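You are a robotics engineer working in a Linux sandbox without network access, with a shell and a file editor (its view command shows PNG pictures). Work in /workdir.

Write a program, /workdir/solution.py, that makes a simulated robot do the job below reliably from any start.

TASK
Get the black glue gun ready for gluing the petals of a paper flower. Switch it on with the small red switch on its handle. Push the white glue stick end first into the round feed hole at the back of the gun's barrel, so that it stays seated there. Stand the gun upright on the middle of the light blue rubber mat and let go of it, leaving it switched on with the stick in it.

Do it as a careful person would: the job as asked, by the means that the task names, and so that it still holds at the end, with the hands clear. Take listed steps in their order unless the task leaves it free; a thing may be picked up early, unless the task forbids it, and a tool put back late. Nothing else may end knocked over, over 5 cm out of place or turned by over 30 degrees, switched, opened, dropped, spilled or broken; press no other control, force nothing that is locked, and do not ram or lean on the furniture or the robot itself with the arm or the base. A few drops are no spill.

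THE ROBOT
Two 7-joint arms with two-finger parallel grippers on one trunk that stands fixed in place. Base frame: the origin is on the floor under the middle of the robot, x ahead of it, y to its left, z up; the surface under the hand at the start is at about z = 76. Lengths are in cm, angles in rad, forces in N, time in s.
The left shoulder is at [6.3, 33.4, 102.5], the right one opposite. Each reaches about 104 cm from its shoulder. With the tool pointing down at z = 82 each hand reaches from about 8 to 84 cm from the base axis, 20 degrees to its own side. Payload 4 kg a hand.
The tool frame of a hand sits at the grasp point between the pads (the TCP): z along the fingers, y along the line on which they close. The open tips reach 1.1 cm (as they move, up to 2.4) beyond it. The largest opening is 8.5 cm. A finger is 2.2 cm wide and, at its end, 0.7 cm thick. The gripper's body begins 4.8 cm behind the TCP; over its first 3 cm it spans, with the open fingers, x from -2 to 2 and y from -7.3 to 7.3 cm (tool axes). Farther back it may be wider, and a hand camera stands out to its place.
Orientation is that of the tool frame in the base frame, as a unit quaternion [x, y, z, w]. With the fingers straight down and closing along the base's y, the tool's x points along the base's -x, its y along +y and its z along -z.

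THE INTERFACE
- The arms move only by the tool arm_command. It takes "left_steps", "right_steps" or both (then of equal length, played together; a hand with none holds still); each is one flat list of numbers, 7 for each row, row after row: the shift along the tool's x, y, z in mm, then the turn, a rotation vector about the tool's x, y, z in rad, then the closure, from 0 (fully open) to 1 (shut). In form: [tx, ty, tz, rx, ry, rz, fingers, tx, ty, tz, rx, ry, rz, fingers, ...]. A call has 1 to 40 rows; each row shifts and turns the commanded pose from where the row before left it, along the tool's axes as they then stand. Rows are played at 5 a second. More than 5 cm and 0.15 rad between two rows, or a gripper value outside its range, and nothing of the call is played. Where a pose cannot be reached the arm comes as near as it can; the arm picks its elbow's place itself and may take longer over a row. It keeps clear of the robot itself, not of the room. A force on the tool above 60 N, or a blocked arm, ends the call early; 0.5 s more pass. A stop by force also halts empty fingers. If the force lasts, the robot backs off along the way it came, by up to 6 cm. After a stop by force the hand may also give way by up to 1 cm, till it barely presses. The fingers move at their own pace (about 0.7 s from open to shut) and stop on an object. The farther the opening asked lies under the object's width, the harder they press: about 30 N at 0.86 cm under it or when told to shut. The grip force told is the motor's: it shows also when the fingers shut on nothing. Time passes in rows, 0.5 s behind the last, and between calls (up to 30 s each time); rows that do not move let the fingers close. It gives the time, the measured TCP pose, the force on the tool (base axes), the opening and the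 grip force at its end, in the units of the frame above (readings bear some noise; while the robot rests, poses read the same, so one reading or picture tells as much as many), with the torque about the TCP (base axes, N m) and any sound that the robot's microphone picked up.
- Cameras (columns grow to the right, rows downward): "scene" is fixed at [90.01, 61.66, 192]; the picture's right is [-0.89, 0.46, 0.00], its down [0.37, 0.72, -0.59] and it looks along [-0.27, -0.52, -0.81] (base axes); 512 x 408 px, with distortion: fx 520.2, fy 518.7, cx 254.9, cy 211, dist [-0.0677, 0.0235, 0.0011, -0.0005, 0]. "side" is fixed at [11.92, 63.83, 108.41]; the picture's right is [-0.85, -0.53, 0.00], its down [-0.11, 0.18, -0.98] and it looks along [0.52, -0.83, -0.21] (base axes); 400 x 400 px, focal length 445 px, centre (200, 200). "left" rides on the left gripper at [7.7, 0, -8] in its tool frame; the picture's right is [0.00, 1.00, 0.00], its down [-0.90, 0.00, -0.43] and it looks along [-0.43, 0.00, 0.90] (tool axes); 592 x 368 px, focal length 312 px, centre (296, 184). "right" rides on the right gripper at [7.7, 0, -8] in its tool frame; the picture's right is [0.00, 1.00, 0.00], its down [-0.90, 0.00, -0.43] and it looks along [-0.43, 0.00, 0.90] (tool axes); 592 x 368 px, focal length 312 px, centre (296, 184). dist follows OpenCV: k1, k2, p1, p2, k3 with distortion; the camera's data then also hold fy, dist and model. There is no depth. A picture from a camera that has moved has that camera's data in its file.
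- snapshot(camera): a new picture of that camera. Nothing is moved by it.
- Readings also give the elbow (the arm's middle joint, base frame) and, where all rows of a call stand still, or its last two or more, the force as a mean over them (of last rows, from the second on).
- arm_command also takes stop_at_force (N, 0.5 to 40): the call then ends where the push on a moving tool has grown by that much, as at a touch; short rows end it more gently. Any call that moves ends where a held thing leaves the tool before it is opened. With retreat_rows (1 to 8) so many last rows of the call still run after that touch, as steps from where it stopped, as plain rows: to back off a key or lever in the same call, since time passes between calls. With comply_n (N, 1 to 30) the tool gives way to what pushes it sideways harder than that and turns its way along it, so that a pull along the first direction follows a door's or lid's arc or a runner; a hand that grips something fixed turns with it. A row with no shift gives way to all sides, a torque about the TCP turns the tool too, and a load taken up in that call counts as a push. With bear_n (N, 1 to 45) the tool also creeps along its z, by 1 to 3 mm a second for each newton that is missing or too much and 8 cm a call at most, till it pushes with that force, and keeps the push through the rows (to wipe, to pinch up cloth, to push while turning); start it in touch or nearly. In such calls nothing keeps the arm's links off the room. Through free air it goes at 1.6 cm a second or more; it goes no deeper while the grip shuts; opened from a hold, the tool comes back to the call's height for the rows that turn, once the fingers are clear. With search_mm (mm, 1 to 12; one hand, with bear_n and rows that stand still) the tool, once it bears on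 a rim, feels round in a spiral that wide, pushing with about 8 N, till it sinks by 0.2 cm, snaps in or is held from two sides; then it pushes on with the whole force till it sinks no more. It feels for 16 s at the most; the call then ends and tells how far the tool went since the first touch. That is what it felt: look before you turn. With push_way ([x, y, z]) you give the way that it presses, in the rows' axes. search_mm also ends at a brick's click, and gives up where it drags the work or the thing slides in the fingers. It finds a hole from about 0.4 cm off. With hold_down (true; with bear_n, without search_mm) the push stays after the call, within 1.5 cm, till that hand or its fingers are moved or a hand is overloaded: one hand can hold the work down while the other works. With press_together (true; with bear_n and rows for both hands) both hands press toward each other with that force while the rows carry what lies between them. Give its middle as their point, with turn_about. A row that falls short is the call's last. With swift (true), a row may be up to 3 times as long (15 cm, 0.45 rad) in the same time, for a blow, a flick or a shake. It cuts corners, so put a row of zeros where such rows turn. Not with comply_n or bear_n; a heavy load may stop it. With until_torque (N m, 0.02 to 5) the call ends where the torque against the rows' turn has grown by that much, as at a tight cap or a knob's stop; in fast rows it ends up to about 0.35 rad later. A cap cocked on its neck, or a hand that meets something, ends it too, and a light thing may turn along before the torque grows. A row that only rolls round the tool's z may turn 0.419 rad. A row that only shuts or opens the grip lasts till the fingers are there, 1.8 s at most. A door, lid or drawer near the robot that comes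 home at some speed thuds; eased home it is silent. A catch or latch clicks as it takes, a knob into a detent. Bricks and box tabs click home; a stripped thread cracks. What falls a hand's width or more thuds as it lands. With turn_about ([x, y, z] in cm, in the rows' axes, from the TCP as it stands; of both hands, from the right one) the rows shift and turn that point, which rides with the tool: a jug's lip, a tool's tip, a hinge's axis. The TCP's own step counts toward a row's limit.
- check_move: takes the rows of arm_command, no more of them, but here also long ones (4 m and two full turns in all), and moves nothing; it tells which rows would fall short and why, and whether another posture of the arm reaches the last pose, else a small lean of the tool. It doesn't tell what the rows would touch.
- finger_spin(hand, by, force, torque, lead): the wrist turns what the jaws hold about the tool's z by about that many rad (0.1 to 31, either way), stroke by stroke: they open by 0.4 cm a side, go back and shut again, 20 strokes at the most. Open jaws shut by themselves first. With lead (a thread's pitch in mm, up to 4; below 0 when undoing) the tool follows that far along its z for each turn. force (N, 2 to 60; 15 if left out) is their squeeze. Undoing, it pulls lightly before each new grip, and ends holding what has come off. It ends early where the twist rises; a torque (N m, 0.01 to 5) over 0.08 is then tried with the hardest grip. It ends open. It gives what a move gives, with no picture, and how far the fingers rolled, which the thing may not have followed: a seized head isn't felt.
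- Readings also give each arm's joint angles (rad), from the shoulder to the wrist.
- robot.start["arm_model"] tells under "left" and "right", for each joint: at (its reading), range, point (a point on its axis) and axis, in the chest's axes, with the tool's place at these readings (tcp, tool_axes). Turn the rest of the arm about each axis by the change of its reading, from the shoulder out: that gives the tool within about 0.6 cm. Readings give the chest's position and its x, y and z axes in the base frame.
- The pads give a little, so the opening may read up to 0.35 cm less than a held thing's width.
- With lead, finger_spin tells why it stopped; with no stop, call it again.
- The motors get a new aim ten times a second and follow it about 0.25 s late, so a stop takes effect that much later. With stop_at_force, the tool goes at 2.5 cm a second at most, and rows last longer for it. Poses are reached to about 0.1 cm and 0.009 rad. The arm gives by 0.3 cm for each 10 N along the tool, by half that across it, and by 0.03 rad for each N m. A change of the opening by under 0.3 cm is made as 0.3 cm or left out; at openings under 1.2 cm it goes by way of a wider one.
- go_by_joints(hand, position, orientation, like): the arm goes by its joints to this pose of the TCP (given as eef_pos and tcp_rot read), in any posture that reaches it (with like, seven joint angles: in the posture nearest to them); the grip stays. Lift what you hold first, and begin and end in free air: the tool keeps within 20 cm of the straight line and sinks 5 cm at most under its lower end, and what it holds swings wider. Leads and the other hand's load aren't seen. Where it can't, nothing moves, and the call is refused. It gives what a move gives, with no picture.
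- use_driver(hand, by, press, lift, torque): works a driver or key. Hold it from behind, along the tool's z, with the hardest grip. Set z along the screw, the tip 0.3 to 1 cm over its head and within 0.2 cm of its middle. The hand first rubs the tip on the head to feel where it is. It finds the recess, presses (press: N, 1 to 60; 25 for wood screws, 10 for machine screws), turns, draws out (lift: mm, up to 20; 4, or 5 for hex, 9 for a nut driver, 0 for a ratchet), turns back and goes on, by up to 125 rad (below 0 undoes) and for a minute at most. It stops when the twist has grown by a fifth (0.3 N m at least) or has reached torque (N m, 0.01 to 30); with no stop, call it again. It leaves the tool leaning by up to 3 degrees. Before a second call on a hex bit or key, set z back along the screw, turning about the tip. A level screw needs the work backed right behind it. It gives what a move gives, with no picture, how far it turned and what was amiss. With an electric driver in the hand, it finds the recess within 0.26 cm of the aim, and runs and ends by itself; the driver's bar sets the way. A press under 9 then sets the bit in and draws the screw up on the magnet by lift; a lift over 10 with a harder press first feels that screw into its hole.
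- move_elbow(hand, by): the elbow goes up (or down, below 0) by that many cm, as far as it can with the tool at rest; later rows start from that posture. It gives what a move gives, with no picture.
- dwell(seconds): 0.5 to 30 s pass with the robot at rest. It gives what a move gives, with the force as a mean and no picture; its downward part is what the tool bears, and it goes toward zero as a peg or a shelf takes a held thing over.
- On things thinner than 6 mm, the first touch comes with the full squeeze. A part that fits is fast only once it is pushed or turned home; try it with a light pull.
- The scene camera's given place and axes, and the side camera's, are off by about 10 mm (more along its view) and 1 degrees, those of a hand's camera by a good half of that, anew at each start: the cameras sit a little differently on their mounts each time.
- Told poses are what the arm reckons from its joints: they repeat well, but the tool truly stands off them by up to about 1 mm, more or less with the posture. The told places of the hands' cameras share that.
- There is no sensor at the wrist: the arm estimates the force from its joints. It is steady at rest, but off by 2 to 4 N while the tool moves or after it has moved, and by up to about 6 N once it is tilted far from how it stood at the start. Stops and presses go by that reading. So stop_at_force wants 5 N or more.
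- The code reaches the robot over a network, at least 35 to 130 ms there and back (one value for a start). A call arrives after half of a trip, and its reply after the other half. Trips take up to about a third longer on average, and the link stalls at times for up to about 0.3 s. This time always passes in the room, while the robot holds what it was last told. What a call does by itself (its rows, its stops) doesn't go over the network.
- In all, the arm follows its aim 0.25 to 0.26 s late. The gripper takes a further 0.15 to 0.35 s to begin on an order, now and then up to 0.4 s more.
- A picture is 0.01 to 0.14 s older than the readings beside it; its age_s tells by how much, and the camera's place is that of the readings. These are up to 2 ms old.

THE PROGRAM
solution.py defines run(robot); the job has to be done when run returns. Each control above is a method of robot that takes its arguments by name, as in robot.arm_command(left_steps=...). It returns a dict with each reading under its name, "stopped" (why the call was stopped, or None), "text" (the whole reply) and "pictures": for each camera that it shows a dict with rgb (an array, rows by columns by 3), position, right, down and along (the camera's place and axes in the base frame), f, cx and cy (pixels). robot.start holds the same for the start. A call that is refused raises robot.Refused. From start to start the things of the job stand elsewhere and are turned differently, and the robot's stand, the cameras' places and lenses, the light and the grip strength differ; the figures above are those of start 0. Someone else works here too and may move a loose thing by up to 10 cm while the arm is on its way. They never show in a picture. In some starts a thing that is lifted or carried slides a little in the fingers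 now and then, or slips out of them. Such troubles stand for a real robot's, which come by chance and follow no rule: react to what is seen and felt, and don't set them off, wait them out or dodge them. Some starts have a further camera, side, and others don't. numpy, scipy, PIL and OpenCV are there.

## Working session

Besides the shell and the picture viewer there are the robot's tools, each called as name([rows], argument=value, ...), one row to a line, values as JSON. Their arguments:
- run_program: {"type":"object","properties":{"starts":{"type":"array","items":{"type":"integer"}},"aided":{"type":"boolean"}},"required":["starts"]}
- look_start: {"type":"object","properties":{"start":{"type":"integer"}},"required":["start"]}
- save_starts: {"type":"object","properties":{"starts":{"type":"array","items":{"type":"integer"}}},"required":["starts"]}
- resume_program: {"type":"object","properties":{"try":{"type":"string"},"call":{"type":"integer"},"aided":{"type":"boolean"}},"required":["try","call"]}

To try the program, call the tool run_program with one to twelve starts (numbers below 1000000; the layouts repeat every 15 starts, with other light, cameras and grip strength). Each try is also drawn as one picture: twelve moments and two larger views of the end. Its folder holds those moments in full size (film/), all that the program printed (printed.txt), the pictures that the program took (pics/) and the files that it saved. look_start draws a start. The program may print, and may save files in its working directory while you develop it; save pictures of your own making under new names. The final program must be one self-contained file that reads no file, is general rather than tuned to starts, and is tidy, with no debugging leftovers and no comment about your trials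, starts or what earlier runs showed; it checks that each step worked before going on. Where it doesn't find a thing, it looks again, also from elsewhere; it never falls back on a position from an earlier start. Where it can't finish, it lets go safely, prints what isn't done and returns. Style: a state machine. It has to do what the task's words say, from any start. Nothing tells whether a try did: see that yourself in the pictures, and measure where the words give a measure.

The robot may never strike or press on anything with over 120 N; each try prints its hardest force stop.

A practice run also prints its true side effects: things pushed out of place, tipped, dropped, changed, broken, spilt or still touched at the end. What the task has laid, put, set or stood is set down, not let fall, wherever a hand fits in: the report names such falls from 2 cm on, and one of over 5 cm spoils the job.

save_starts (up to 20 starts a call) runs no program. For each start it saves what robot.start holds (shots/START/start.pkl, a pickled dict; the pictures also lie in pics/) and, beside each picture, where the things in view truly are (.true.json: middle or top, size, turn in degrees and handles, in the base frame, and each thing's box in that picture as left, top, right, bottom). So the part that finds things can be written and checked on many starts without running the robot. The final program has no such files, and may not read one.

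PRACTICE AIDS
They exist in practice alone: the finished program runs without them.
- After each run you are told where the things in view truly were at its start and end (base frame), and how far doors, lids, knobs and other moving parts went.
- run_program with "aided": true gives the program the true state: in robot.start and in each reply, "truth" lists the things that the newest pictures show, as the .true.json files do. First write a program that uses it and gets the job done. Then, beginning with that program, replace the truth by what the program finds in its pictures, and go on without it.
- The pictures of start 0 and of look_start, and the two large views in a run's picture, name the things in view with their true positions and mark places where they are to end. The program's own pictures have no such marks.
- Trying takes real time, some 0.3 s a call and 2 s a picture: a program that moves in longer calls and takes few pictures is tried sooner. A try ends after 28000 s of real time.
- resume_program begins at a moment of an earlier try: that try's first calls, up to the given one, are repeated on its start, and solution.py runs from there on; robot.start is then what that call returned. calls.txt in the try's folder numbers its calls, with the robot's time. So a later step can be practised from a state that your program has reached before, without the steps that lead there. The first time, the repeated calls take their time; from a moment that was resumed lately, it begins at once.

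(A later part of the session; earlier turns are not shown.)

```bash
cd /workdir && cat src/a_geometry.py src/b_vision.py
```

```text
"""Get a glue gun ready: switch it on, push the glue stick in and stand it on its mat.

The gun is first carried to a free spot that both hands reach. There the right hand pinches
the switch and feeds the stick in while the left hand holds the barrel. Everything is found
with the hand cameras, and the gun is inspected after each step to decide on the next one.
Lengths are in cm and forces in N.
"""
from collections import Counter, namedtuple
from enum import Enum, auto
from itertools import product

import cv2
import numpy as np
from scipy.optimize import least_squares
from scipy.spatial.transform import Rotation

FORWARD, ACROSS, UP = np.eye(3)
TABLE = 76.0


class Setback(Exception):
    """A step did not go as planned."""


# ---------------------------------------------------------------- geometry

def unit(v):
    v = np.asarray(v, float)
    return v / np.linalg.norm(v, axis=-1, keepdims=True)


def rotmat(vector):
    return cv2.Rodrigues(np.asarray(vector, float))[0]


def rotvec(matrix):
    return cv2.Rodrigues(np.ascontiguousarray(matrix))[0].ravel()


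def spin(axis, degrees):
    return rotmat(axis * np.radians(degrees))


def frame(z, y):
    """Axes with the given z, and a y as near the given one as can be."""
    z = unit(z)
    y = unit(y - z * (y @ z))
    return np.column_stack([np.cross(y, z), y, z])


def bearing(v):
    return np.degrees(np.arctan2(v[1], v[0]))


def wrapped(degrees, lowest=-180, period=360):
    return (degrees - lowest) % period + lowest


class Pose:
    """A frame: its origin p and its axes, the columns of R."""

    def __init__(self, p, R=np.eye(3)):
        self.p, self.R = np.array(p, float), R

    def __matmul__(self, other):
        return Pose(self.at(other.p), self.R @ other.R)

    @property
    def heading(self):
        return bearing(self.R[:, 0])

    def inverse(self):
        return Pose(-self.p @ self.R, self.R.T)

    def at(self, points):
        return self.p + np.asarray(points, float) @ self.R.T

    def local(self, points):
        return (points - self.p) @ self.R

    def moved(self, shift):
        return Pose(self.p + shift, self.R)

    def back(self, distance):
        return self.moved(-distance * self.R[:, 2])

    def nudged(self, x):
        """This pose shifted by x[:3] and turned by x[3:], both in its own axes."""
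        return self @ Pose(x[:3], rotmat(x[3:]))

    def steps_to(self, goal, length, angle):
        turn = rotvec(self.R.T @ goal.R)
        count = int(max(np.linalg.norm(goal.p - self.p) / length, np.linalg.norm(turn) / angle)) + 1
        return [Pose(self.p + (goal.p - self.p) * t, self.R @ rotmat(turn * t))
                for t in np.arange(1, count + 1) / count]


def level(place, heading, height=TABLE):
    return Pose([place[0], place[1], height], spin(UP, heading))


def circle(centre, axis, radius, count):
    t = np.linspace(0, 2 * np.pi, count, endpoint=False)[:, None]
    return centre + radius * (np.cos(t) * ACROSS + np.sin(t) * np.cross(axis, ACROSS))


def plate(corners, sides, count):
    """Points on the two faces of a four-cornered plate whose corners are (forward, up)."""
    a, b, c, d = np.array(corners, float)
    flat = np.linspace(np.linspace(a, b, count), np.linspace(d, c, count), count).reshape(-1, 2)
    return np.concatenate([np.insert(flat, 1, side, axis=1) for side in sides])


# ---------------------------------------------------------------- the things

# The gun's frame lies on the table under its middle: x toward the nozzle, y to its left, z up.
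MOUTH = Pose([0.45, 0, 10.7], spin(ACROSS, 43.5))
BORE = MOUTH.R[:, 0]
SEAT_DEPTH = 2.85
LAMP = np.array([-5.7, 1.6, 2.75])
RING = circle(0.17 * FORWARD, FORWARD, 0.76, 32)
WARM_PARTS = {
    "ring": MOUTH.at(circle(0.17 * FORWARD, FORWARD, 0.72, 24)),
    "nozzle": MOUTH.at(np.concatenate([circle(k * FORWARD, FORWARD, radius, 8) for k, radius in
                                       ((12.8, 0.68), (13.4, 0.58), (14.0, 0.48), (14.6, 0.38))])),
    "rocker": plate([(-4.55, 2.9), (-3.2, 3.7), (-3.65, 4.5), (-5.0, 3.7)], (1.6, 1.85), 3),
    "trigger": plate([(-0.4, 1.15), (0.05, 0.8), (3.5, 4.3), (1.4, 5.25)], (-0.4, 0.4), 7),
    "window": plate([(1.9, 8.2), (2.7, 8.0), (4.9, 7.6), (4.0, 6.3)], (-0.5, 0.5), 3),
}
PART_SPREAD = {"ring": 0.05, "nozzle": 0.06, "rocker": 0.07, "trigger": 0.15, "window": 0.4}

# Balls (x, y, z, radius) that fill the gun's body and a hand.
BODY = np.concatenate([np.linspace([-6.5, 0, 2.4, 1.5], [1.6, 0, 6.6, 1.5], 10),
                       np.linspace([0.9, 0, 8.9, 1.5], [7.3, 0, 3.4, 1.5], 9),
                       np.linspace([2.0, 0, 10.2, 1.5], [7.8, 0, 4.0, 1.5], 9),
                       np.linspace([8.0, 0, 3.5, 1.45], [8.75, 0, 2.8, 1.15], 3)])
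HAND = np.array([[0, 0, 0, 3.2], [0, -4.5, -5.5, 3], [0, 4.5, -5.5, 3], [8, -2.5, -10, 2.5], [8, 2.5, -10, 2.5],
                 [0, 0, -11, 5.5], [4, 0, -15, 5], [0, 0, -21, 5.5]])

# The stick's frame lies in its middle, with x toward the end that goes into the gun.
STICK_LENGTH, STICK_RADIUS = 10.0, 0.55
TIP = STICK_LENGTH / 2 * FORWARD
STICK = np.concatenate([circle(end, FORWARD, STICK_RADIUS, 32) for end in (-TIP, TIP)])
STICK_OUTSIDE = STICK - (STICK[:, :1] > 0) * (SEAT_DEPTH + 1) * FORWARD
MAT_SIZE, MAT_THICKNESS = np.array([12.0, 10.0]), 0.2


def grasp_at(forward, up, slope, roll, short=0.5):
    """The hand astride a point of the gun, its fingers sloping down toward the nozzle."""
    return Pose([forward, 0, up], frame(spin(ACROSS, slope)[:, 0], roll * ACROSS)).back(short)


HANDLE_GRASPS = [grasp_at(-1.7, 5.15, slope, roll) for roll in (-1, 1) for slope in (60, 50, 70, 40)]
BARREL_GRASPS = [grasp_at(5.9, 5.7, slope, roll) for roll in (-1, 1) for slope in (130, 120, 140, 110)]
# One pad on the raised end of the rocker, the other on the far side of the handle.
PINCHES = [grasp_at(-5.3 + 0.87 * k, 2.98 + 0.5 * k, 60, -1, 1.2) for k in (0.15, 0.45, -0.15, 0.7)]
# The pads' corners hold the stick behind its middle, so that the camera looks along it.
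STICK_GRASP = Pose([-2, 0, -0.47], frame(spin(ACROSS, 54)[:, 0], ACROSS)) @ Pose([-1.1, 0, -2.4])


def fed(depth, aside=0.0, above=0.0):
    """The stick along the gun's bore, with its tip so deep in the feed hole."""
    return MOUTH @ Pose(np.array([depth, aside, above]) - TIP)


def clearance(hand, gun):
    gaps = np.linalg.norm(hand.at(HAND[:, :3])[:, None] - gun.at(BODY[:, :3]), axis=-1)
    return (gaps - HAND[:, 3:] - BODY[:, 3]).min()


# ---------------------------------------------------------------- pictures

CLOTH_COLOUR = np.array([58.0, 66.0, 72.0])


class View:
    """A hand camera's picture, with the camera's place in the room."""

    def __init__(self, picture, gap, mount, gain):
        self.raw = picture["rgb"].astype(np.float32)
        self.f, self.gap = picture["f"], gap
        self.centre = np.array([picture["cx"], picture["cy"]]) - 0.5
        axes = np.column_stack([picture["right"], picture["down"], picture["along"]])
        self.told = Pose(picture["position"], Rotation.from_matrix(axes).as_matrix())
        self.eye = self.told.nudged(mount)
        self.rgb = self.raw * np.float32(gain)

    def project(self, points):
        q = self.eye.local(points)
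        return self.f * q[..., :2] / np.maximum(q[..., 2:], 1e-3) + self.centre

    def scale(self, point):
        """Pixels per cm at a point."""
        return self.f / np.linalg.norm(point - self.eye.p, axis=-1)

    def on_plane(self, pixels, point, normal=UP):
        xy = (np.asarray(pixels, float) - self.centre) / self.f
        rays = np.concatenate([xy, np.ones_like(xy[..., :1])], -1) @ self.eye.R.T
        return self.eye.p + rays * ((point - self.eye.p) @ normal / (rays @ normal))[..., None]

    def shows(self, points):
        """Which points lie in the picture and clear of the fingers."""
        x, y = np.moveaxis(np.abs(self.project(points) - self.centre), -1, 0)
        over_fingers = self.project(points)[..., 1] < self.centre[1] + 34
        return (x < self.centre[0] - 2) & (y < self.centre[1] - 2) & (over_fingers | (x < 10.5 * self.gap - 5))

    def sample(self, image, points):
        return pixels_at(image, self.project(points))

    def warm(self):
        """Mask of the red and orange pixels."""
        r, g, b = np.moveaxis(cv2.GaussianBlur(self.rgb, (0, 0), 0.6), -1, 0)
        return (r - g > np.maximum(16, 0.22 * r)) & (g - b < 0.45 * (r - b)) & (b - g < 0.2 * (r - g))

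    def whiteness(self):
        return self.rgb.min(2)

    def redness(self):
        return 2 * (self.rgb[..., 0] - self.rgb[..., 2])


def best_nudge(errors, x, stiffness, scale):
    """The shift and turn, held back by springs, with the least errors; those beyond the scale count less."""
    def misfit(x):
        e = errors(x).ravel()
        return np.r_[x * stiffness, e / (1 + (e / scale) ** 2) ** 0.25]

    return least_squares(misfit, x, x_scale=[1] * 3 + [0.1] * 3).x


def pixels_at(image, pixels):
    x, y = np.moveaxis(np.float32(pixels), -1, 0)
    return cv2.remap(image, x, y, cv2.INTER_LINEAR, borderMode=cv2.BORDER_REPLICATE)


def table_grid(centre, half, cell, height=TABLE):
    steps = np.arange(-half, half + cell / 2, cell)
    x, y = np.meshgrid(centre[0] + steps, centre[1] + steps)
    return np.stack([x, y, np.full_like(x, height)], -1)


def table_map(views, grid):
    """The views flattened onto the grid and merged; cells that none of them shows are black."""
    layers = np.ma.array([view.sample(view.rgb, grid) for view in views],
                         mask=[np.repeat(~view.shows(grid)[..., None], 3, -1) for view in views])
    return np.ma.median(layers, axis=0).filled(0).astype(np.float32)


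# ---------------------------------------------------------------- camera calibration

def cloth_pattern(view, grid, cell):
    """The cloth's fine pattern flattened onto the grid, and where the view shows it well."""
    flat = view.sample(np.log(view.raw.mean(2) + 8), grid)
    fine = cv2.GaussianBlur(flat, (0, 0), 0.12 / cell) - cv2.GaussianBlur(flat, (0, 0), 0.8 / cell)
    steep = unit(view.eye.p - grid)[..., 2] > 0.45
    return np.tanh(fine / 0.08), np.uint8(view.shows(grid) & steep)


def pattern_shifts(first, second, reach, size=16):
    """Rows of (row, column, shift in x, shift in y) at which two flattened patterns match."""
    (a, seen_a), (b, seen_b) = first, second
    shared = cv2.erode(seen_a & seen_b, np.ones((2 * size + 9,) * 2, np.uint8))
    edge, found = size + reach, []
    for i, j in product(range(edge, len(a) - edge, size), repeat=2):
        if not shared[i, j]:
            continue
        match = cv2.matchTemplate(b[i - edge:i + edge + 1, j - edge:j + edge + 1],
                                  a[i - size:i + size + 1, j - size:j + size + 1], cv2.TM_CCOEFF_NORMED)
        _, best, _, (x, y) = cv2.minMaxLoc(match)
        if best < 0.75 or min(x, y) == 0 or max(x, y) == 2 * reach:
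            continue
        w = match[y - 1:y + 2, x - 1:x + 2]
        skew = (w[2, 2] + w[0, 0] - w[0, 2] - w[2, 0]) / 4
        bend = -np.array([[w[1, 0] - 2 * w[1, 1] + w[1, 2], skew], [skew, w[0, 1] - 2 * w[1, 1] + w[2, 1]]])
        low, high = np.linalg.eigvalsh(bend)
        if low > max(0.2 * high, 0):
            peak = np.linalg.solve(bend, [(w[1, 2] - w[1, 0]) / 2, (w[2, 1] - w[0, 1]) / 2])
            found.append([i, j, x - reach + peak[0], y - reach + peak[1]])
    return np.array(found)


def calibrate(views, centre, cell=0.125):
    """How a camera really sits on its hand, found by making its views of the cloth agree.

    Returns the mount's correction and the colour gains, and applies both to the views.
    """
    def misfit(mount):
        for view in views:
            view.eye = view.told.nudged(mount)
        errors = [(b.project(a.on_plane(in_a, TABLE * UP)) - in_b).ravel() for a, b, in_a, in_b in pairs]
        return np.concatenate(errors + [mount[:3], 50 * mount[3:]])

    mount, grid, pairs = np.zeros(6), table_grid(centre, 25, cell), []
    for reach in (20, 5, 3):
        misfit(mount)
        patterns, pairs = [cloth_pattern(view, grid, cell) for view in views], []
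        for i, j in zip(*np.triu_indices(len(views), 1)):
            shifts = pattern_shifts(patterns[j], patterns[i], reach)
            if len(shifts) > 2:
                at = grid[shifts[:, 0].astype(int), shifts[:, 1].astype(int)]
                moved = at + cell * np.insert(shifts[:, 2:], 2, 0, axis=1)
                pairs.append((views[j], views[i], views[j].project(at), views[i].project(moved)))
        for scale in (5, 1.5, 0.5):
            mount = least_squares(misfit, mount, loss="cauchy", f_scale=scale, x_scale=[1] * 3 + [0.02] * 3).x
    errors = misfit(mount)
    if len(errors) < 100 or np.median(np.abs(errors)) > 1:
        raise Setback("the camera's views of the cloth do not agree")
    grid = table_grid(centre, 14, 0.5)
    cloth = np.concatenate([view.sample(view.raw, grid)[view.shows(grid)] for view in views])
    gain = CLOTH_COLOUR / np.median(cloth, axis=0)
    for view in views:
        view.rgb = view.raw * np.float32(gain)
    return mount, gain


# ---------------------------------------------------------------- finding the gun

GunFit = namedtuple("GunFit", "pose found missing kinds")
Sighting = namedtuple("Sighting", "view name point pixel share")


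def in_sight(name, points, eye):
    """Which points of a part an eye sees; both are in the gun's frame and broadcast together."""
    way = unit(eye - points)
    if name == "ring":
        facing = -way @ BORE
        return (facing > 0.25) & ((way * (points - WARM_PARTS[name].mean(0))).sum(-1) < 0.5 * facing - 0.12)
    if name == "window":
        return np.abs(way[..., 1]) > 0.35
    offset = BODY[:, :3] - points[..., None, :]
    along = np.maximum((offset * way[..., None, :]).sum(-1), 0)
    return ((offset ** 2).sum(-1) - along ** 2 > BODY[:, 3] ** 2).all(-1)


def gun_scores(view, places, turns):
    """How well each pose explains the view: warm spots at the gun's red parts, a dark body between."""
    warm = view.warm()
    distance = cv2.distanceTransform(np.uint8(~warm), cv2.DIST_L2, 3)
    eyes = np.einsum("ni,nij->nj", view.eye.p - places, turns)
    body = places[:, None] + BODY[[0, 2, 4, 6, 16, 18], :3] @ turns.transpose(0, 2, 1)
    vivid = np.float32(warm | (view.rgb.max(2) > 150))
    score = -0.5 * (view.sample(vivid, body) * view.shows(body)).sum(1)
    for name, points in WARM_PARTS.items():
        spots = places + turns @ points.mean(0)
        miss = view.sample(distance, spots[:, None])[:, 0] / view.scale(spots)
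        score += (in_sight(name, points.mean(0), eyes) & view.shows(spots)) * (np.exp(-(miss / 0.8) ** 2) - 0.4)
    return score


def gun_guesses(views, count=5):
    """The likeliest poses of a standing gun among those that put one of its parts on a warm spot."""
    turns = np.array([spin(UP, heading) for heading in range(0, 360, 6)])
    places = []
    for view, name in product(views, ("ring", "nozzle", "trigger")):
        _, _, stats, centres = cv2.connectedComponentsWithStats(np.uint8(view.warm()))
        anchor = WARM_PARTS[name].mean(0)
        spots = view.on_plane(centres[(stats[:, 4] > 3) & (stats[:, 4] < 900)], (TABLE + anchor[2]) * UP)
        places += [spot - turns @ anchor for spot in spots if 0 < view.eye.local(spot)[2] < 80]
    ranked = []
    for first in range(0, len(places), 400):
        batch = places[first:first + 400]
        at, axes = np.concatenate(batch), np.tile(turns, (len(batch), 1, 1))
        score = sum(gun_scores(view, at, axes) for view in views)
        ranked += [(score[i], Pose(at[i], axes[i])) for i in np.argsort(-score)[:300]]
    guesses = []
    for _, gun in sorted(ranked, key=lambda entry: -entry[0]):
        if len(guesses) < count and all(apart(gun, other) > 3 for other in guesses):
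            guesses.append(gun)
    return guesses


def apart(gun, other):
    return np.linalg.norm(gun.at(BODY[:, :3]) - other.at(BODY[:, :3]), axis=1).max()


def hull_centre(pixels):
    moments = cv2.moments(cv2.convexHull(np.float32(pixels)))
    if moments["m00"] < 1:
        return np.mean(pixels, axis=0), moments["m00"]
    return np.array([moments["m10"], moments["m01"]]) / moments["m00"], moments["m00"]


def sightings(view, gun, gate):
    """Each part that the view should show, with the pixel at which it is seen (None if it is not)."""
    expected = {name: points[in_sight(name, points, gun.local(view.eye.p))] for name, points in WARM_PARTS.items()}
    expected = {name: gun.at(points) for name, points in expected.items()
                if len(points) > 2 and view.shows(gun.at(points)).all()}
    if not expected:
        return []
    middle = gun.at(5 * UP)
    warm = np.argwhere(view.warm())[:, ::-1]
    warm = warm[np.linalg.norm(warm - view.project(middle), axis=1) < 20 * view.scale(middle)]
    gaps = np.array([np.linalg.norm(warm[:, None] - view.project(points), axis=-1).min(1)
                     for points in expected.values()])
    found = []
    for k, (name, points) in enumerate(expected.items()):
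        own = warm[(gaps.argmin(0) == k) & (gaps[k] < (gate + 0.3) * view.scale(points[0]))]
        centre, area = hull_centre(view.project(points))
        point = gun.local(view.on_plane(centre, points.mean(0), view.eye.R[:, 2]))
        pixel = hull_centre(own)[0] if len(own) > max(2, 0.15 * area) else None
        found.append(Sighting(view, name, point, pixel, len(points) / len(WARM_PARTS[name])))
    return found


def fit_gun(views, guess):
    """Move a standing gun until its red and orange parts lie where the views show them."""
    def errors(x):
        gun = guess.nudged(x)
        return np.reshape([(s.view.project(gun.at(s.point)) - s.pixel)
                           / np.hypot(0.5, PART_SPREAD[s.name] / s.share * s.view.scale(gun.at(s.point)))
                           for s in seen], (-1, 2))

    x = np.zeros(6)
    for gate in (1.2, 0.7, 0.4, 0.3):
        expected = [s for view in views for s in sightings(view, guess.nudged(x), gate)]
        seen = [s for s in expected if s.pixel is not None]
        x = best_nudge(errors, x, [0.1, 0.1, 5, 40, 40, 0.5], 1.5)
    good = [s for s, error in zip(seen, errors(x)) if np.linalg.norm(error) < 3]
    missing = sum(s.share > 0.5 for s in expected) - sum(s.share > 0.5 for s in good)
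    return GunFit(guess.nudged(x), len(good), missing, len({s.name for s in good}))


def upright(gun):
    return level(gun.at(5 * UP), gun.heading)


def gun_is_at(view, gun):
    """Whether the parts that the view should show are where this pose puts them."""
    seen = [s.pixel is not None and np.linalg.norm(view.project(gun.at(s.point)) - s.pixel)
            < (0.6 + PART_SPREAD[s.name]) * view.scale(gun.at(s.point)) for s in sightings(view, gun, 0.8)]
    return 2 * sum(seen) >= max(len(seen), 1)


def lamp_glow(views, gun):
    """Brightness of the lamp beside the switch, the middle one of the views that face it."""
    lamp, glows = gun.at(LAMP), []
    for view in views:
        if unit(gun.local(view.eye.p) - LAMP)[1] > 0.3 and view.shows(lamp):
            around = view.project(lamp) + np.stack(np.mgrid[-5:6, -5:6], -1)
            glows.append(np.sort(pixels_at(view.raw[..., 1], around.round()).ravel())[-4])
    return np.median(glows) if glows else 0.0


# ---------------------------------------------------------------- finding the stick and the mat

def outline(view, shape, pose):
    """Points around a convex shape's outline in a view, and their outward directions in the picture."""
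    corners = shape[cv2.convexHull(np.float32(view.project(pose.at(shape))), returnPoints=False)[:, 0]]
    points = np.concatenate([np.linspace(a, b, int(1.5 * np.linalg.norm(b - a)) + 1, endpoint=False)
                             for a, b in zip(corners, np.roll(corners, -1, 0))])
    pixels = view.project(pose.at(points))
    tangents = unit(unit(np.roll(pixels, -1, 0) - pixels) + unit(pixels - np.roll(pixels, 1, 0)))
    return points, pixels, tangents[:, ::-1] * [1, -1]


def outer_edges(image, pixels, normals, reach):
    """How far along each normal the image falls from bright to dark; NaN where it does not."""
    steps = np.arange(-reach - 1, reach + 1.01, 0.25)
    edges = []
    for profile in pixels_at(image, pixels[:, None] + steps[:, None] * normals[:, None]):
        bright = profile[:len(steps) * 3 // 4].argmax()
        dark = profile[bright:].min()
        threshold = dark + 0.4 * (profile[bright] - dark)
        i = bright + np.argmax(profile[bright:] <= threshold)
        sharp = profile[bright] - dark > 35
        edges.append(np.interp(threshold, profile[[i, i - 1]], steps[[i, i - 1]]) if sharp else np.nan)
    return np.array(edges)


def fit_outline(views, shade, shape, guess, stiffness, reaches=(10, 6, 3, 3)):
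    """Move a bright convex shape onto its edges in the views; also tells what share of them fits."""
    def errors(x):
        e = np.concatenate([((view.project(guess.nudged(x).at(points)) - pixels) * normals).sum(1)
                            for view, points, pixels, normals in edges])
        blur = np.clip(e.clip(-1, 1).sum() / total, -0.4, 0.4)
        return e - blur

    x = np.zeros(6)
    for reach in reaches:
        edges, total = [], 0
        for view in views:
            points, pixels, normals = outline(view, shape, guess.nudged(x))
            shift = outer_edges(shade(view), pixels, normals, reach)
            ok = np.isfinite(shift)
            edges.append((view, points[ok], (pixels + shift[:, None] * normals)[ok], normals[ok]))
            total += len(points)
        x = best_nudge(errors, x, stiffness, 0.7)
    return guess.nudged(x), (np.abs(errors(x)) < 1.2).sum() / total


def stick_lies_at(view, stick):
    seen, share = fit_outline([view], View.whiteness, STICK, stick, [0.2, 0.2, 50, 100, 200, 1])
    return share > 0.55 and np.linalg.norm(seen.p - stick.p) < 0.7


def stick_depth(views, gun):
    """How deep the stick sits in the feed hole, where it sags a little; minus infinity if it is not there."""
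    guess = gun @ fed(SEAT_DEPTH / 2) @ Pose(TIP, spin(ACROSS, -7)) @ Pose(SEAT_DEPTH / 2 * FORWARD - TIP)
    stick, share = fit_outline(views, View.whiteness, STICK_OUTSIDE, guess, [0.2, 1, 1, 100, 3, 3])
    return (gun @ MOUTH).local(stick.at(TIP))[0] if share > 0.4 else -np.inf


def find_stick(views, near, span):
    """The white stick lying on the table, or None."""
    cell = 0.1
    grid = table_grid(near, span, cell, TABLE + STICK_RADIUS)
    white = table_map(views, grid).min(2)
    for threshold in (150, 120, 180, 95, 210):
        for contour in cv2.findContours(np.uint8(white > threshold), cv2.RETR_LIST, cv2.CHAIN_APPROX_NONE)[0]:
            corners = grid[0, 0, :2] + cell * cv2.boxPoints(cv2.minAreaRect(contour))
            short, long = sorted([corners[1] - corners[0], corners[3] - corners[0]], key=np.linalg.norm)
            length, width = np.linalg.norm(long), np.linalg.norm(short)
            if (abs(length - STICK_LENGTH) < 1 and 0.5 < width < 1.7
                    and cv2.contourArea(contour) * cell ** 2 > 0.65 * length * width):
                return level(corners.mean(0), bearing(long), TABLE + STICK_RADIUS)
    return None


def find_mat(views, near, span):
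    """The rectangle of the mat's size along whose rim the table best turns light blue, or None."""
    cell = 0.2
    grid = table_grid(near, span, cell, TABLE + MAT_THICKNESS)
    r, g, b = np.moveaxis(table_map(views, grid), -1, 0)
    blue = np.float32(np.clip((g - 85) / 50, 0, 1) * (g > 1.05 * r) * (b > 1.1 * r))
    seen = cv2.erode(np.uint8(g > 0), np.ones((3, 3), np.uint8))
    slope_y, slope_x = np.float32(np.gradient(blue)) * seen
    offsets, best, mat = table_grid((0, 0), 10, cell), 0.4, None
    for heading in range(0, 180, 2):
        outside = (np.abs((offsets @ spin(UP, heading))[..., :2]) - MAT_SIZE / 2).max(-1)
        rim = np.exp(-(outside / 0.5) ** 2) / (2 * MAT_SIZE.sum())
        out_y, out_x = np.gradient(outside)
        share = -cv2.filter2D(slope_x, -1, rim * out_x) - cv2.filter2D(slope_y, -1, rim * out_y)
        _, score, _, (j, i) = cv2.minMaxLoc(share)
        if score > best:
            best, mat = score, Pose(grid[i, j], spin(UP, heading))
    return mat


def free_room(views, grid):
    """For each cell of a 1 cm grid, its distance from the nearest thing that is not bare cloth."""
    colour = table_map(views, grid)
    bare = (colour.max(2) < 125) & (colour.max(2) > 0) & (colour[..., 0] < 1.25 * colour[..., 2] + 5)
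    return cv2.distanceTransform(np.uint8(bare), cv2.DIST_L2, 5)
```

```bash
cd /workdir && cat src/c_arm.py
```

```text
# ---------------------------------------------------------------- the arms

OPEN = 8.5
# The camera's place on the hand, and its line of sight through the part of the picture that the fingers leave free.
SIGHT = Pose([7.7, 0, -8], frame([-0.28, 0, 0.96], ACROSS))
WRIST_BEHIND, WRIST_REACH = 31.0, 72.8
LOOK_HEIGHT, TRANSIT_HEIGHT, SWING_HEIGHT = TABLE + 19, TABLE + 23, TABLE + 31

Plan = namedtuple("Plan", "cost posture")


class Kinematics:
    """A model of one arm, to choose grasps and postures that it can follow."""

    def __init__(self, start, side):
        model = start["arm_model"][side]
        chest = Pose(start["chest position"], np.array(start["chest axes"]).T)
        self.outward = 1 if side == "left" else -1
        self.zero, self.limits = np.array(model["at"]), np.array(model["range"])
        self.points, self.axes = chest.at(model["point"]), unit(model["axis"] @ chest.R.T)
        self.tool = chest @ Pose(model["tcp"], Rotation.from_matrix(np.array(model["tool_axes"]).T).as_matrix())
        self.shoulder = self.points[1]

    def forward(self, joints):
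        """The tool's pose, and a point on and the direction of each joint's axis."""
        p, R, points, axes = np.zeros(3), np.eye(3), np.empty((7, 3)), np.empty((7, 3))
        for i in range(7):
            points[i], axes[i] = R @ self.points[i] + p, R @ self.axes[i]
            R = R @ rotmat(self.axes[i] * (joints[i] - self.zero[i]))
            p = points[i] - R @ self.points[i]
        return Pose(p, R) @ self.tool, points, axes

    def solve(self, goal, joints, rounds):
        low, high = self.limits[:, 0] + 0.1, self.limits[:, 1] - 0.1
        low[3] = 0.3
        for _ in range(rounds):
            tool, points, axes = self.forward(joints)
            error = np.r_[(goal.p - tool.p) / 30, rotvec(goal.R @ tool.R.T)]
            if np.linalg.norm(error) < 3e-3:
                return joints
            jacobian = np.vstack([np.cross(axes, tool.p - points).T / 30, axes.T])
            change = jacobian.T @ np.linalg.solve(jacobian @ jacobian.T + 0.003 * np.eye(6), error)
            joints = np.clip(joints + change * min(1, 0.4 / np.abs(change).max()), low, high)
        return None

    def strain(self, joints):
        """Grows near a joint's limit, a stretched arm, a straight wrist and a low or inward elbow."""
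        room = np.minimum(joints - self.limits[:, 0], self.limits[:, 1] - joints)
        elbow = self.forward(joints)[1][3]
        return (4 * (np.maximum(0, 0.6 - room) ** 2).sum() + 4 * max(0, 0.8 - joints[3]) ** 2
                + max(0, 0.3 - abs(joints[5])) + max(0, 120 - elbow[2]) / 30 + max(0, 20 - self.outward * elbow[1]) / 20)

    def worst_strain(self, joints, path):
        worst, pose = self.strain(joints), self.forward(joints)[0]
        for goal in path:
            for step in pose.steps_to(goal, 6, 0.25):
                after = self.solve(step, joints, 10)
                if after is None or np.abs(after - joints).max() > 0.7:
                    return np.inf
                joints, worst = after, max(worst, self.strain(after))
            pose = goal
        return worst

    def stretch(self, pose):
        return np.linalg.norm(pose.back(WRIST_BEHIND).p - self.shoulder)

    def plan(self, path, joints):
        """The easiest way to follow a path: from the present posture (None) or from a new one."""
        if any(self.stretch(pose) > WRIST_REACH for pose in path):
            return Plan(np.inf, None)
        best = Plan(self.worst_strain(joints, path), None)
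        for wrist, roll in product(((0, 1.3), (2.2, -1.3), (-2.2, -1.3)), (2, 0, -2)):
            posture = self.solve(path[0], np.array([0, 0.6, -0.8, 1.4, *wrist, roll]), 40) if best.cost > 0.7 else None
            if posture is not None:
                cost = self.worst_strain(posture, path[1:]) + 0.4 + 0.04 * np.abs(posture - joints).sum()
                best = min(best, Plan(cost, posture), key=lambda plan: plan.cost)
        return best


class Arm:
    """One arm with its gripper and its camera."""

    def __init__(self, robot, side):
        self.robot, self.side, self.reply = robot, side, robot.start
        self.model = Kinematics(robot.start, side)
        self.closure, self.parked = 0.0, False
        self.mount, self.gain = np.zeros(6), np.ones(3)

    @property
    def pose(self):
        return Pose(self.reply[self.side + "_eef_pos"], Rotation.from_quat(self.reply[self.side + "_tcp_rot"]).as_matrix())

    @property
    def joints(self):
        return np.array(self.reply[self.side + "_joint angles"])

    @property
    def gap(self):
        return self.reply[self.side + "_finger_gap"]

    @property
    def holding(self):
        return self.closure == 1 and self.gap > 0.5

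    def play(self, rows, **options):
        """Send rows, as many at a time as a call takes; returns why the arm stopped, if it did."""
        for first in range(0, len(rows), 40):
            steps = [float(value) for row in rows[first:first + 40] for value in (*row, self.closure)]
            self.reply = self.robot.arm_command(**{self.side + "_steps": steps}, **options)
            if self.reply["stopped"]:
                break
        return self.reply["stopped"]

    def rows_along(self, path, pace):
        rows, pose = [], self.pose
        for goal in path:
            for step in pose.steps_to(goal, pace, 0.045 + 0.022 * pace):
                rows.append([*10 * pose.local(step.p), *rotvec(pose.R.T @ step.R)])
                pose = step
        return rows

    def move(self, *path, pace=4.0):
        """Follow a path through free air, by so many cm a row."""
        self.parked = False
        stopped = self.play(self.rows_along(path, pace))
        if stopped:
            raise Setback(f"the {self.side} arm stopped: {stopped}")

    def feel(self, *path, force, pace=0.5):
        """Follow a path slowly; tells whether a touch of this force ended the move."""
        return bool(self.play(self.rows_along(path, pace), stop_at_force=force))

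    def grip(self, gap):
        self.closure = 1 - gap / OPEN
        self.play([np.zeros(6)])

    def raised(self, pose, height, reach=WRIST_REACH - 2):
        """A pose lifted to at least this height, and drawn toward the shoulder if that is too far."""
        pose = pose.moved(max(0, height - pose.p[2]) * UP)
        inward = unit((self.model.shoulder - pose.back(WRIST_BEHIND).p) * [1, 1, 0])
        return next((pose.moved(k * inward) for k in range(30) if self.model.stretch(pose.moved(k * inward)) < reach), pose)

    def plan(self, path):
        return self.model.plan([self.raised(path[0], TRANSIT_HEIGHT)] + path, self.joints)

    def travel(self, path):
        """Go over the work to a path's first pose, in a posture from which the rest can be followed."""
        plan = self.plan(path)
        if plan.cost == np.inf:
            raise Setback(f"the {self.side} arm cannot reach")
        if plan.posture is not None:
            self.move(self.raised(self.pose, SWING_HEIGHT, WRIST_REACH - 5))
            high = self.raised(path[0], SWING_HEIGHT, WRIST_REACH - 5)
            self.reply = self.robot.go_by_joints(hand=self.side, position=high.p.tolist(), like=plan.posture.tolist(),
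                                                 orientation=Rotation.from_matrix(high.R).as_quat().tolist())
        self.move(self.raised(self.pose, TRANSIT_HEIGHT), self.raised(path[0], TRANSIT_HEIGHT), path[0])

    def park(self):
        if not self.parked:
            aside = Pose([38, 40 * self.model.outward, 108], frame(-UP, self.pose.R[:, 1]))
            self.move(self.raised(self.pose, TRANSIT_HEIGHT), aside)
            self.parked = True

    def picture(self):
        return View(self.robot.snapshot(camera=self.side)["pictures"][self.side], self.gap, self.mount, self.gain)

    def look(self, aim, azimuth, elevation, distance, roll=0):
        """A picture of a point from a direction; from farther off where the arm cannot get so near."""
        toward_eye = spin(UP, azimuth) @ spin(ACROSS, -elevation) @ FORWARD
        axes = frame(-toward_eye, spin(UP, roll) @ ACROSS)
        eye = self.raised(Pose(aim + distance * toward_eye, axes) @ SIGHT.inverse(), LOOK_HEIGHT).at(SIGHT.p)
        self.closure = 0.0
        self.travel([self.raised(Pose(eye, frame(aim - eye, axes[:, 1])) @ SIGHT.inverse(), LOOK_HEIGHT)])
        return self.picture()
```

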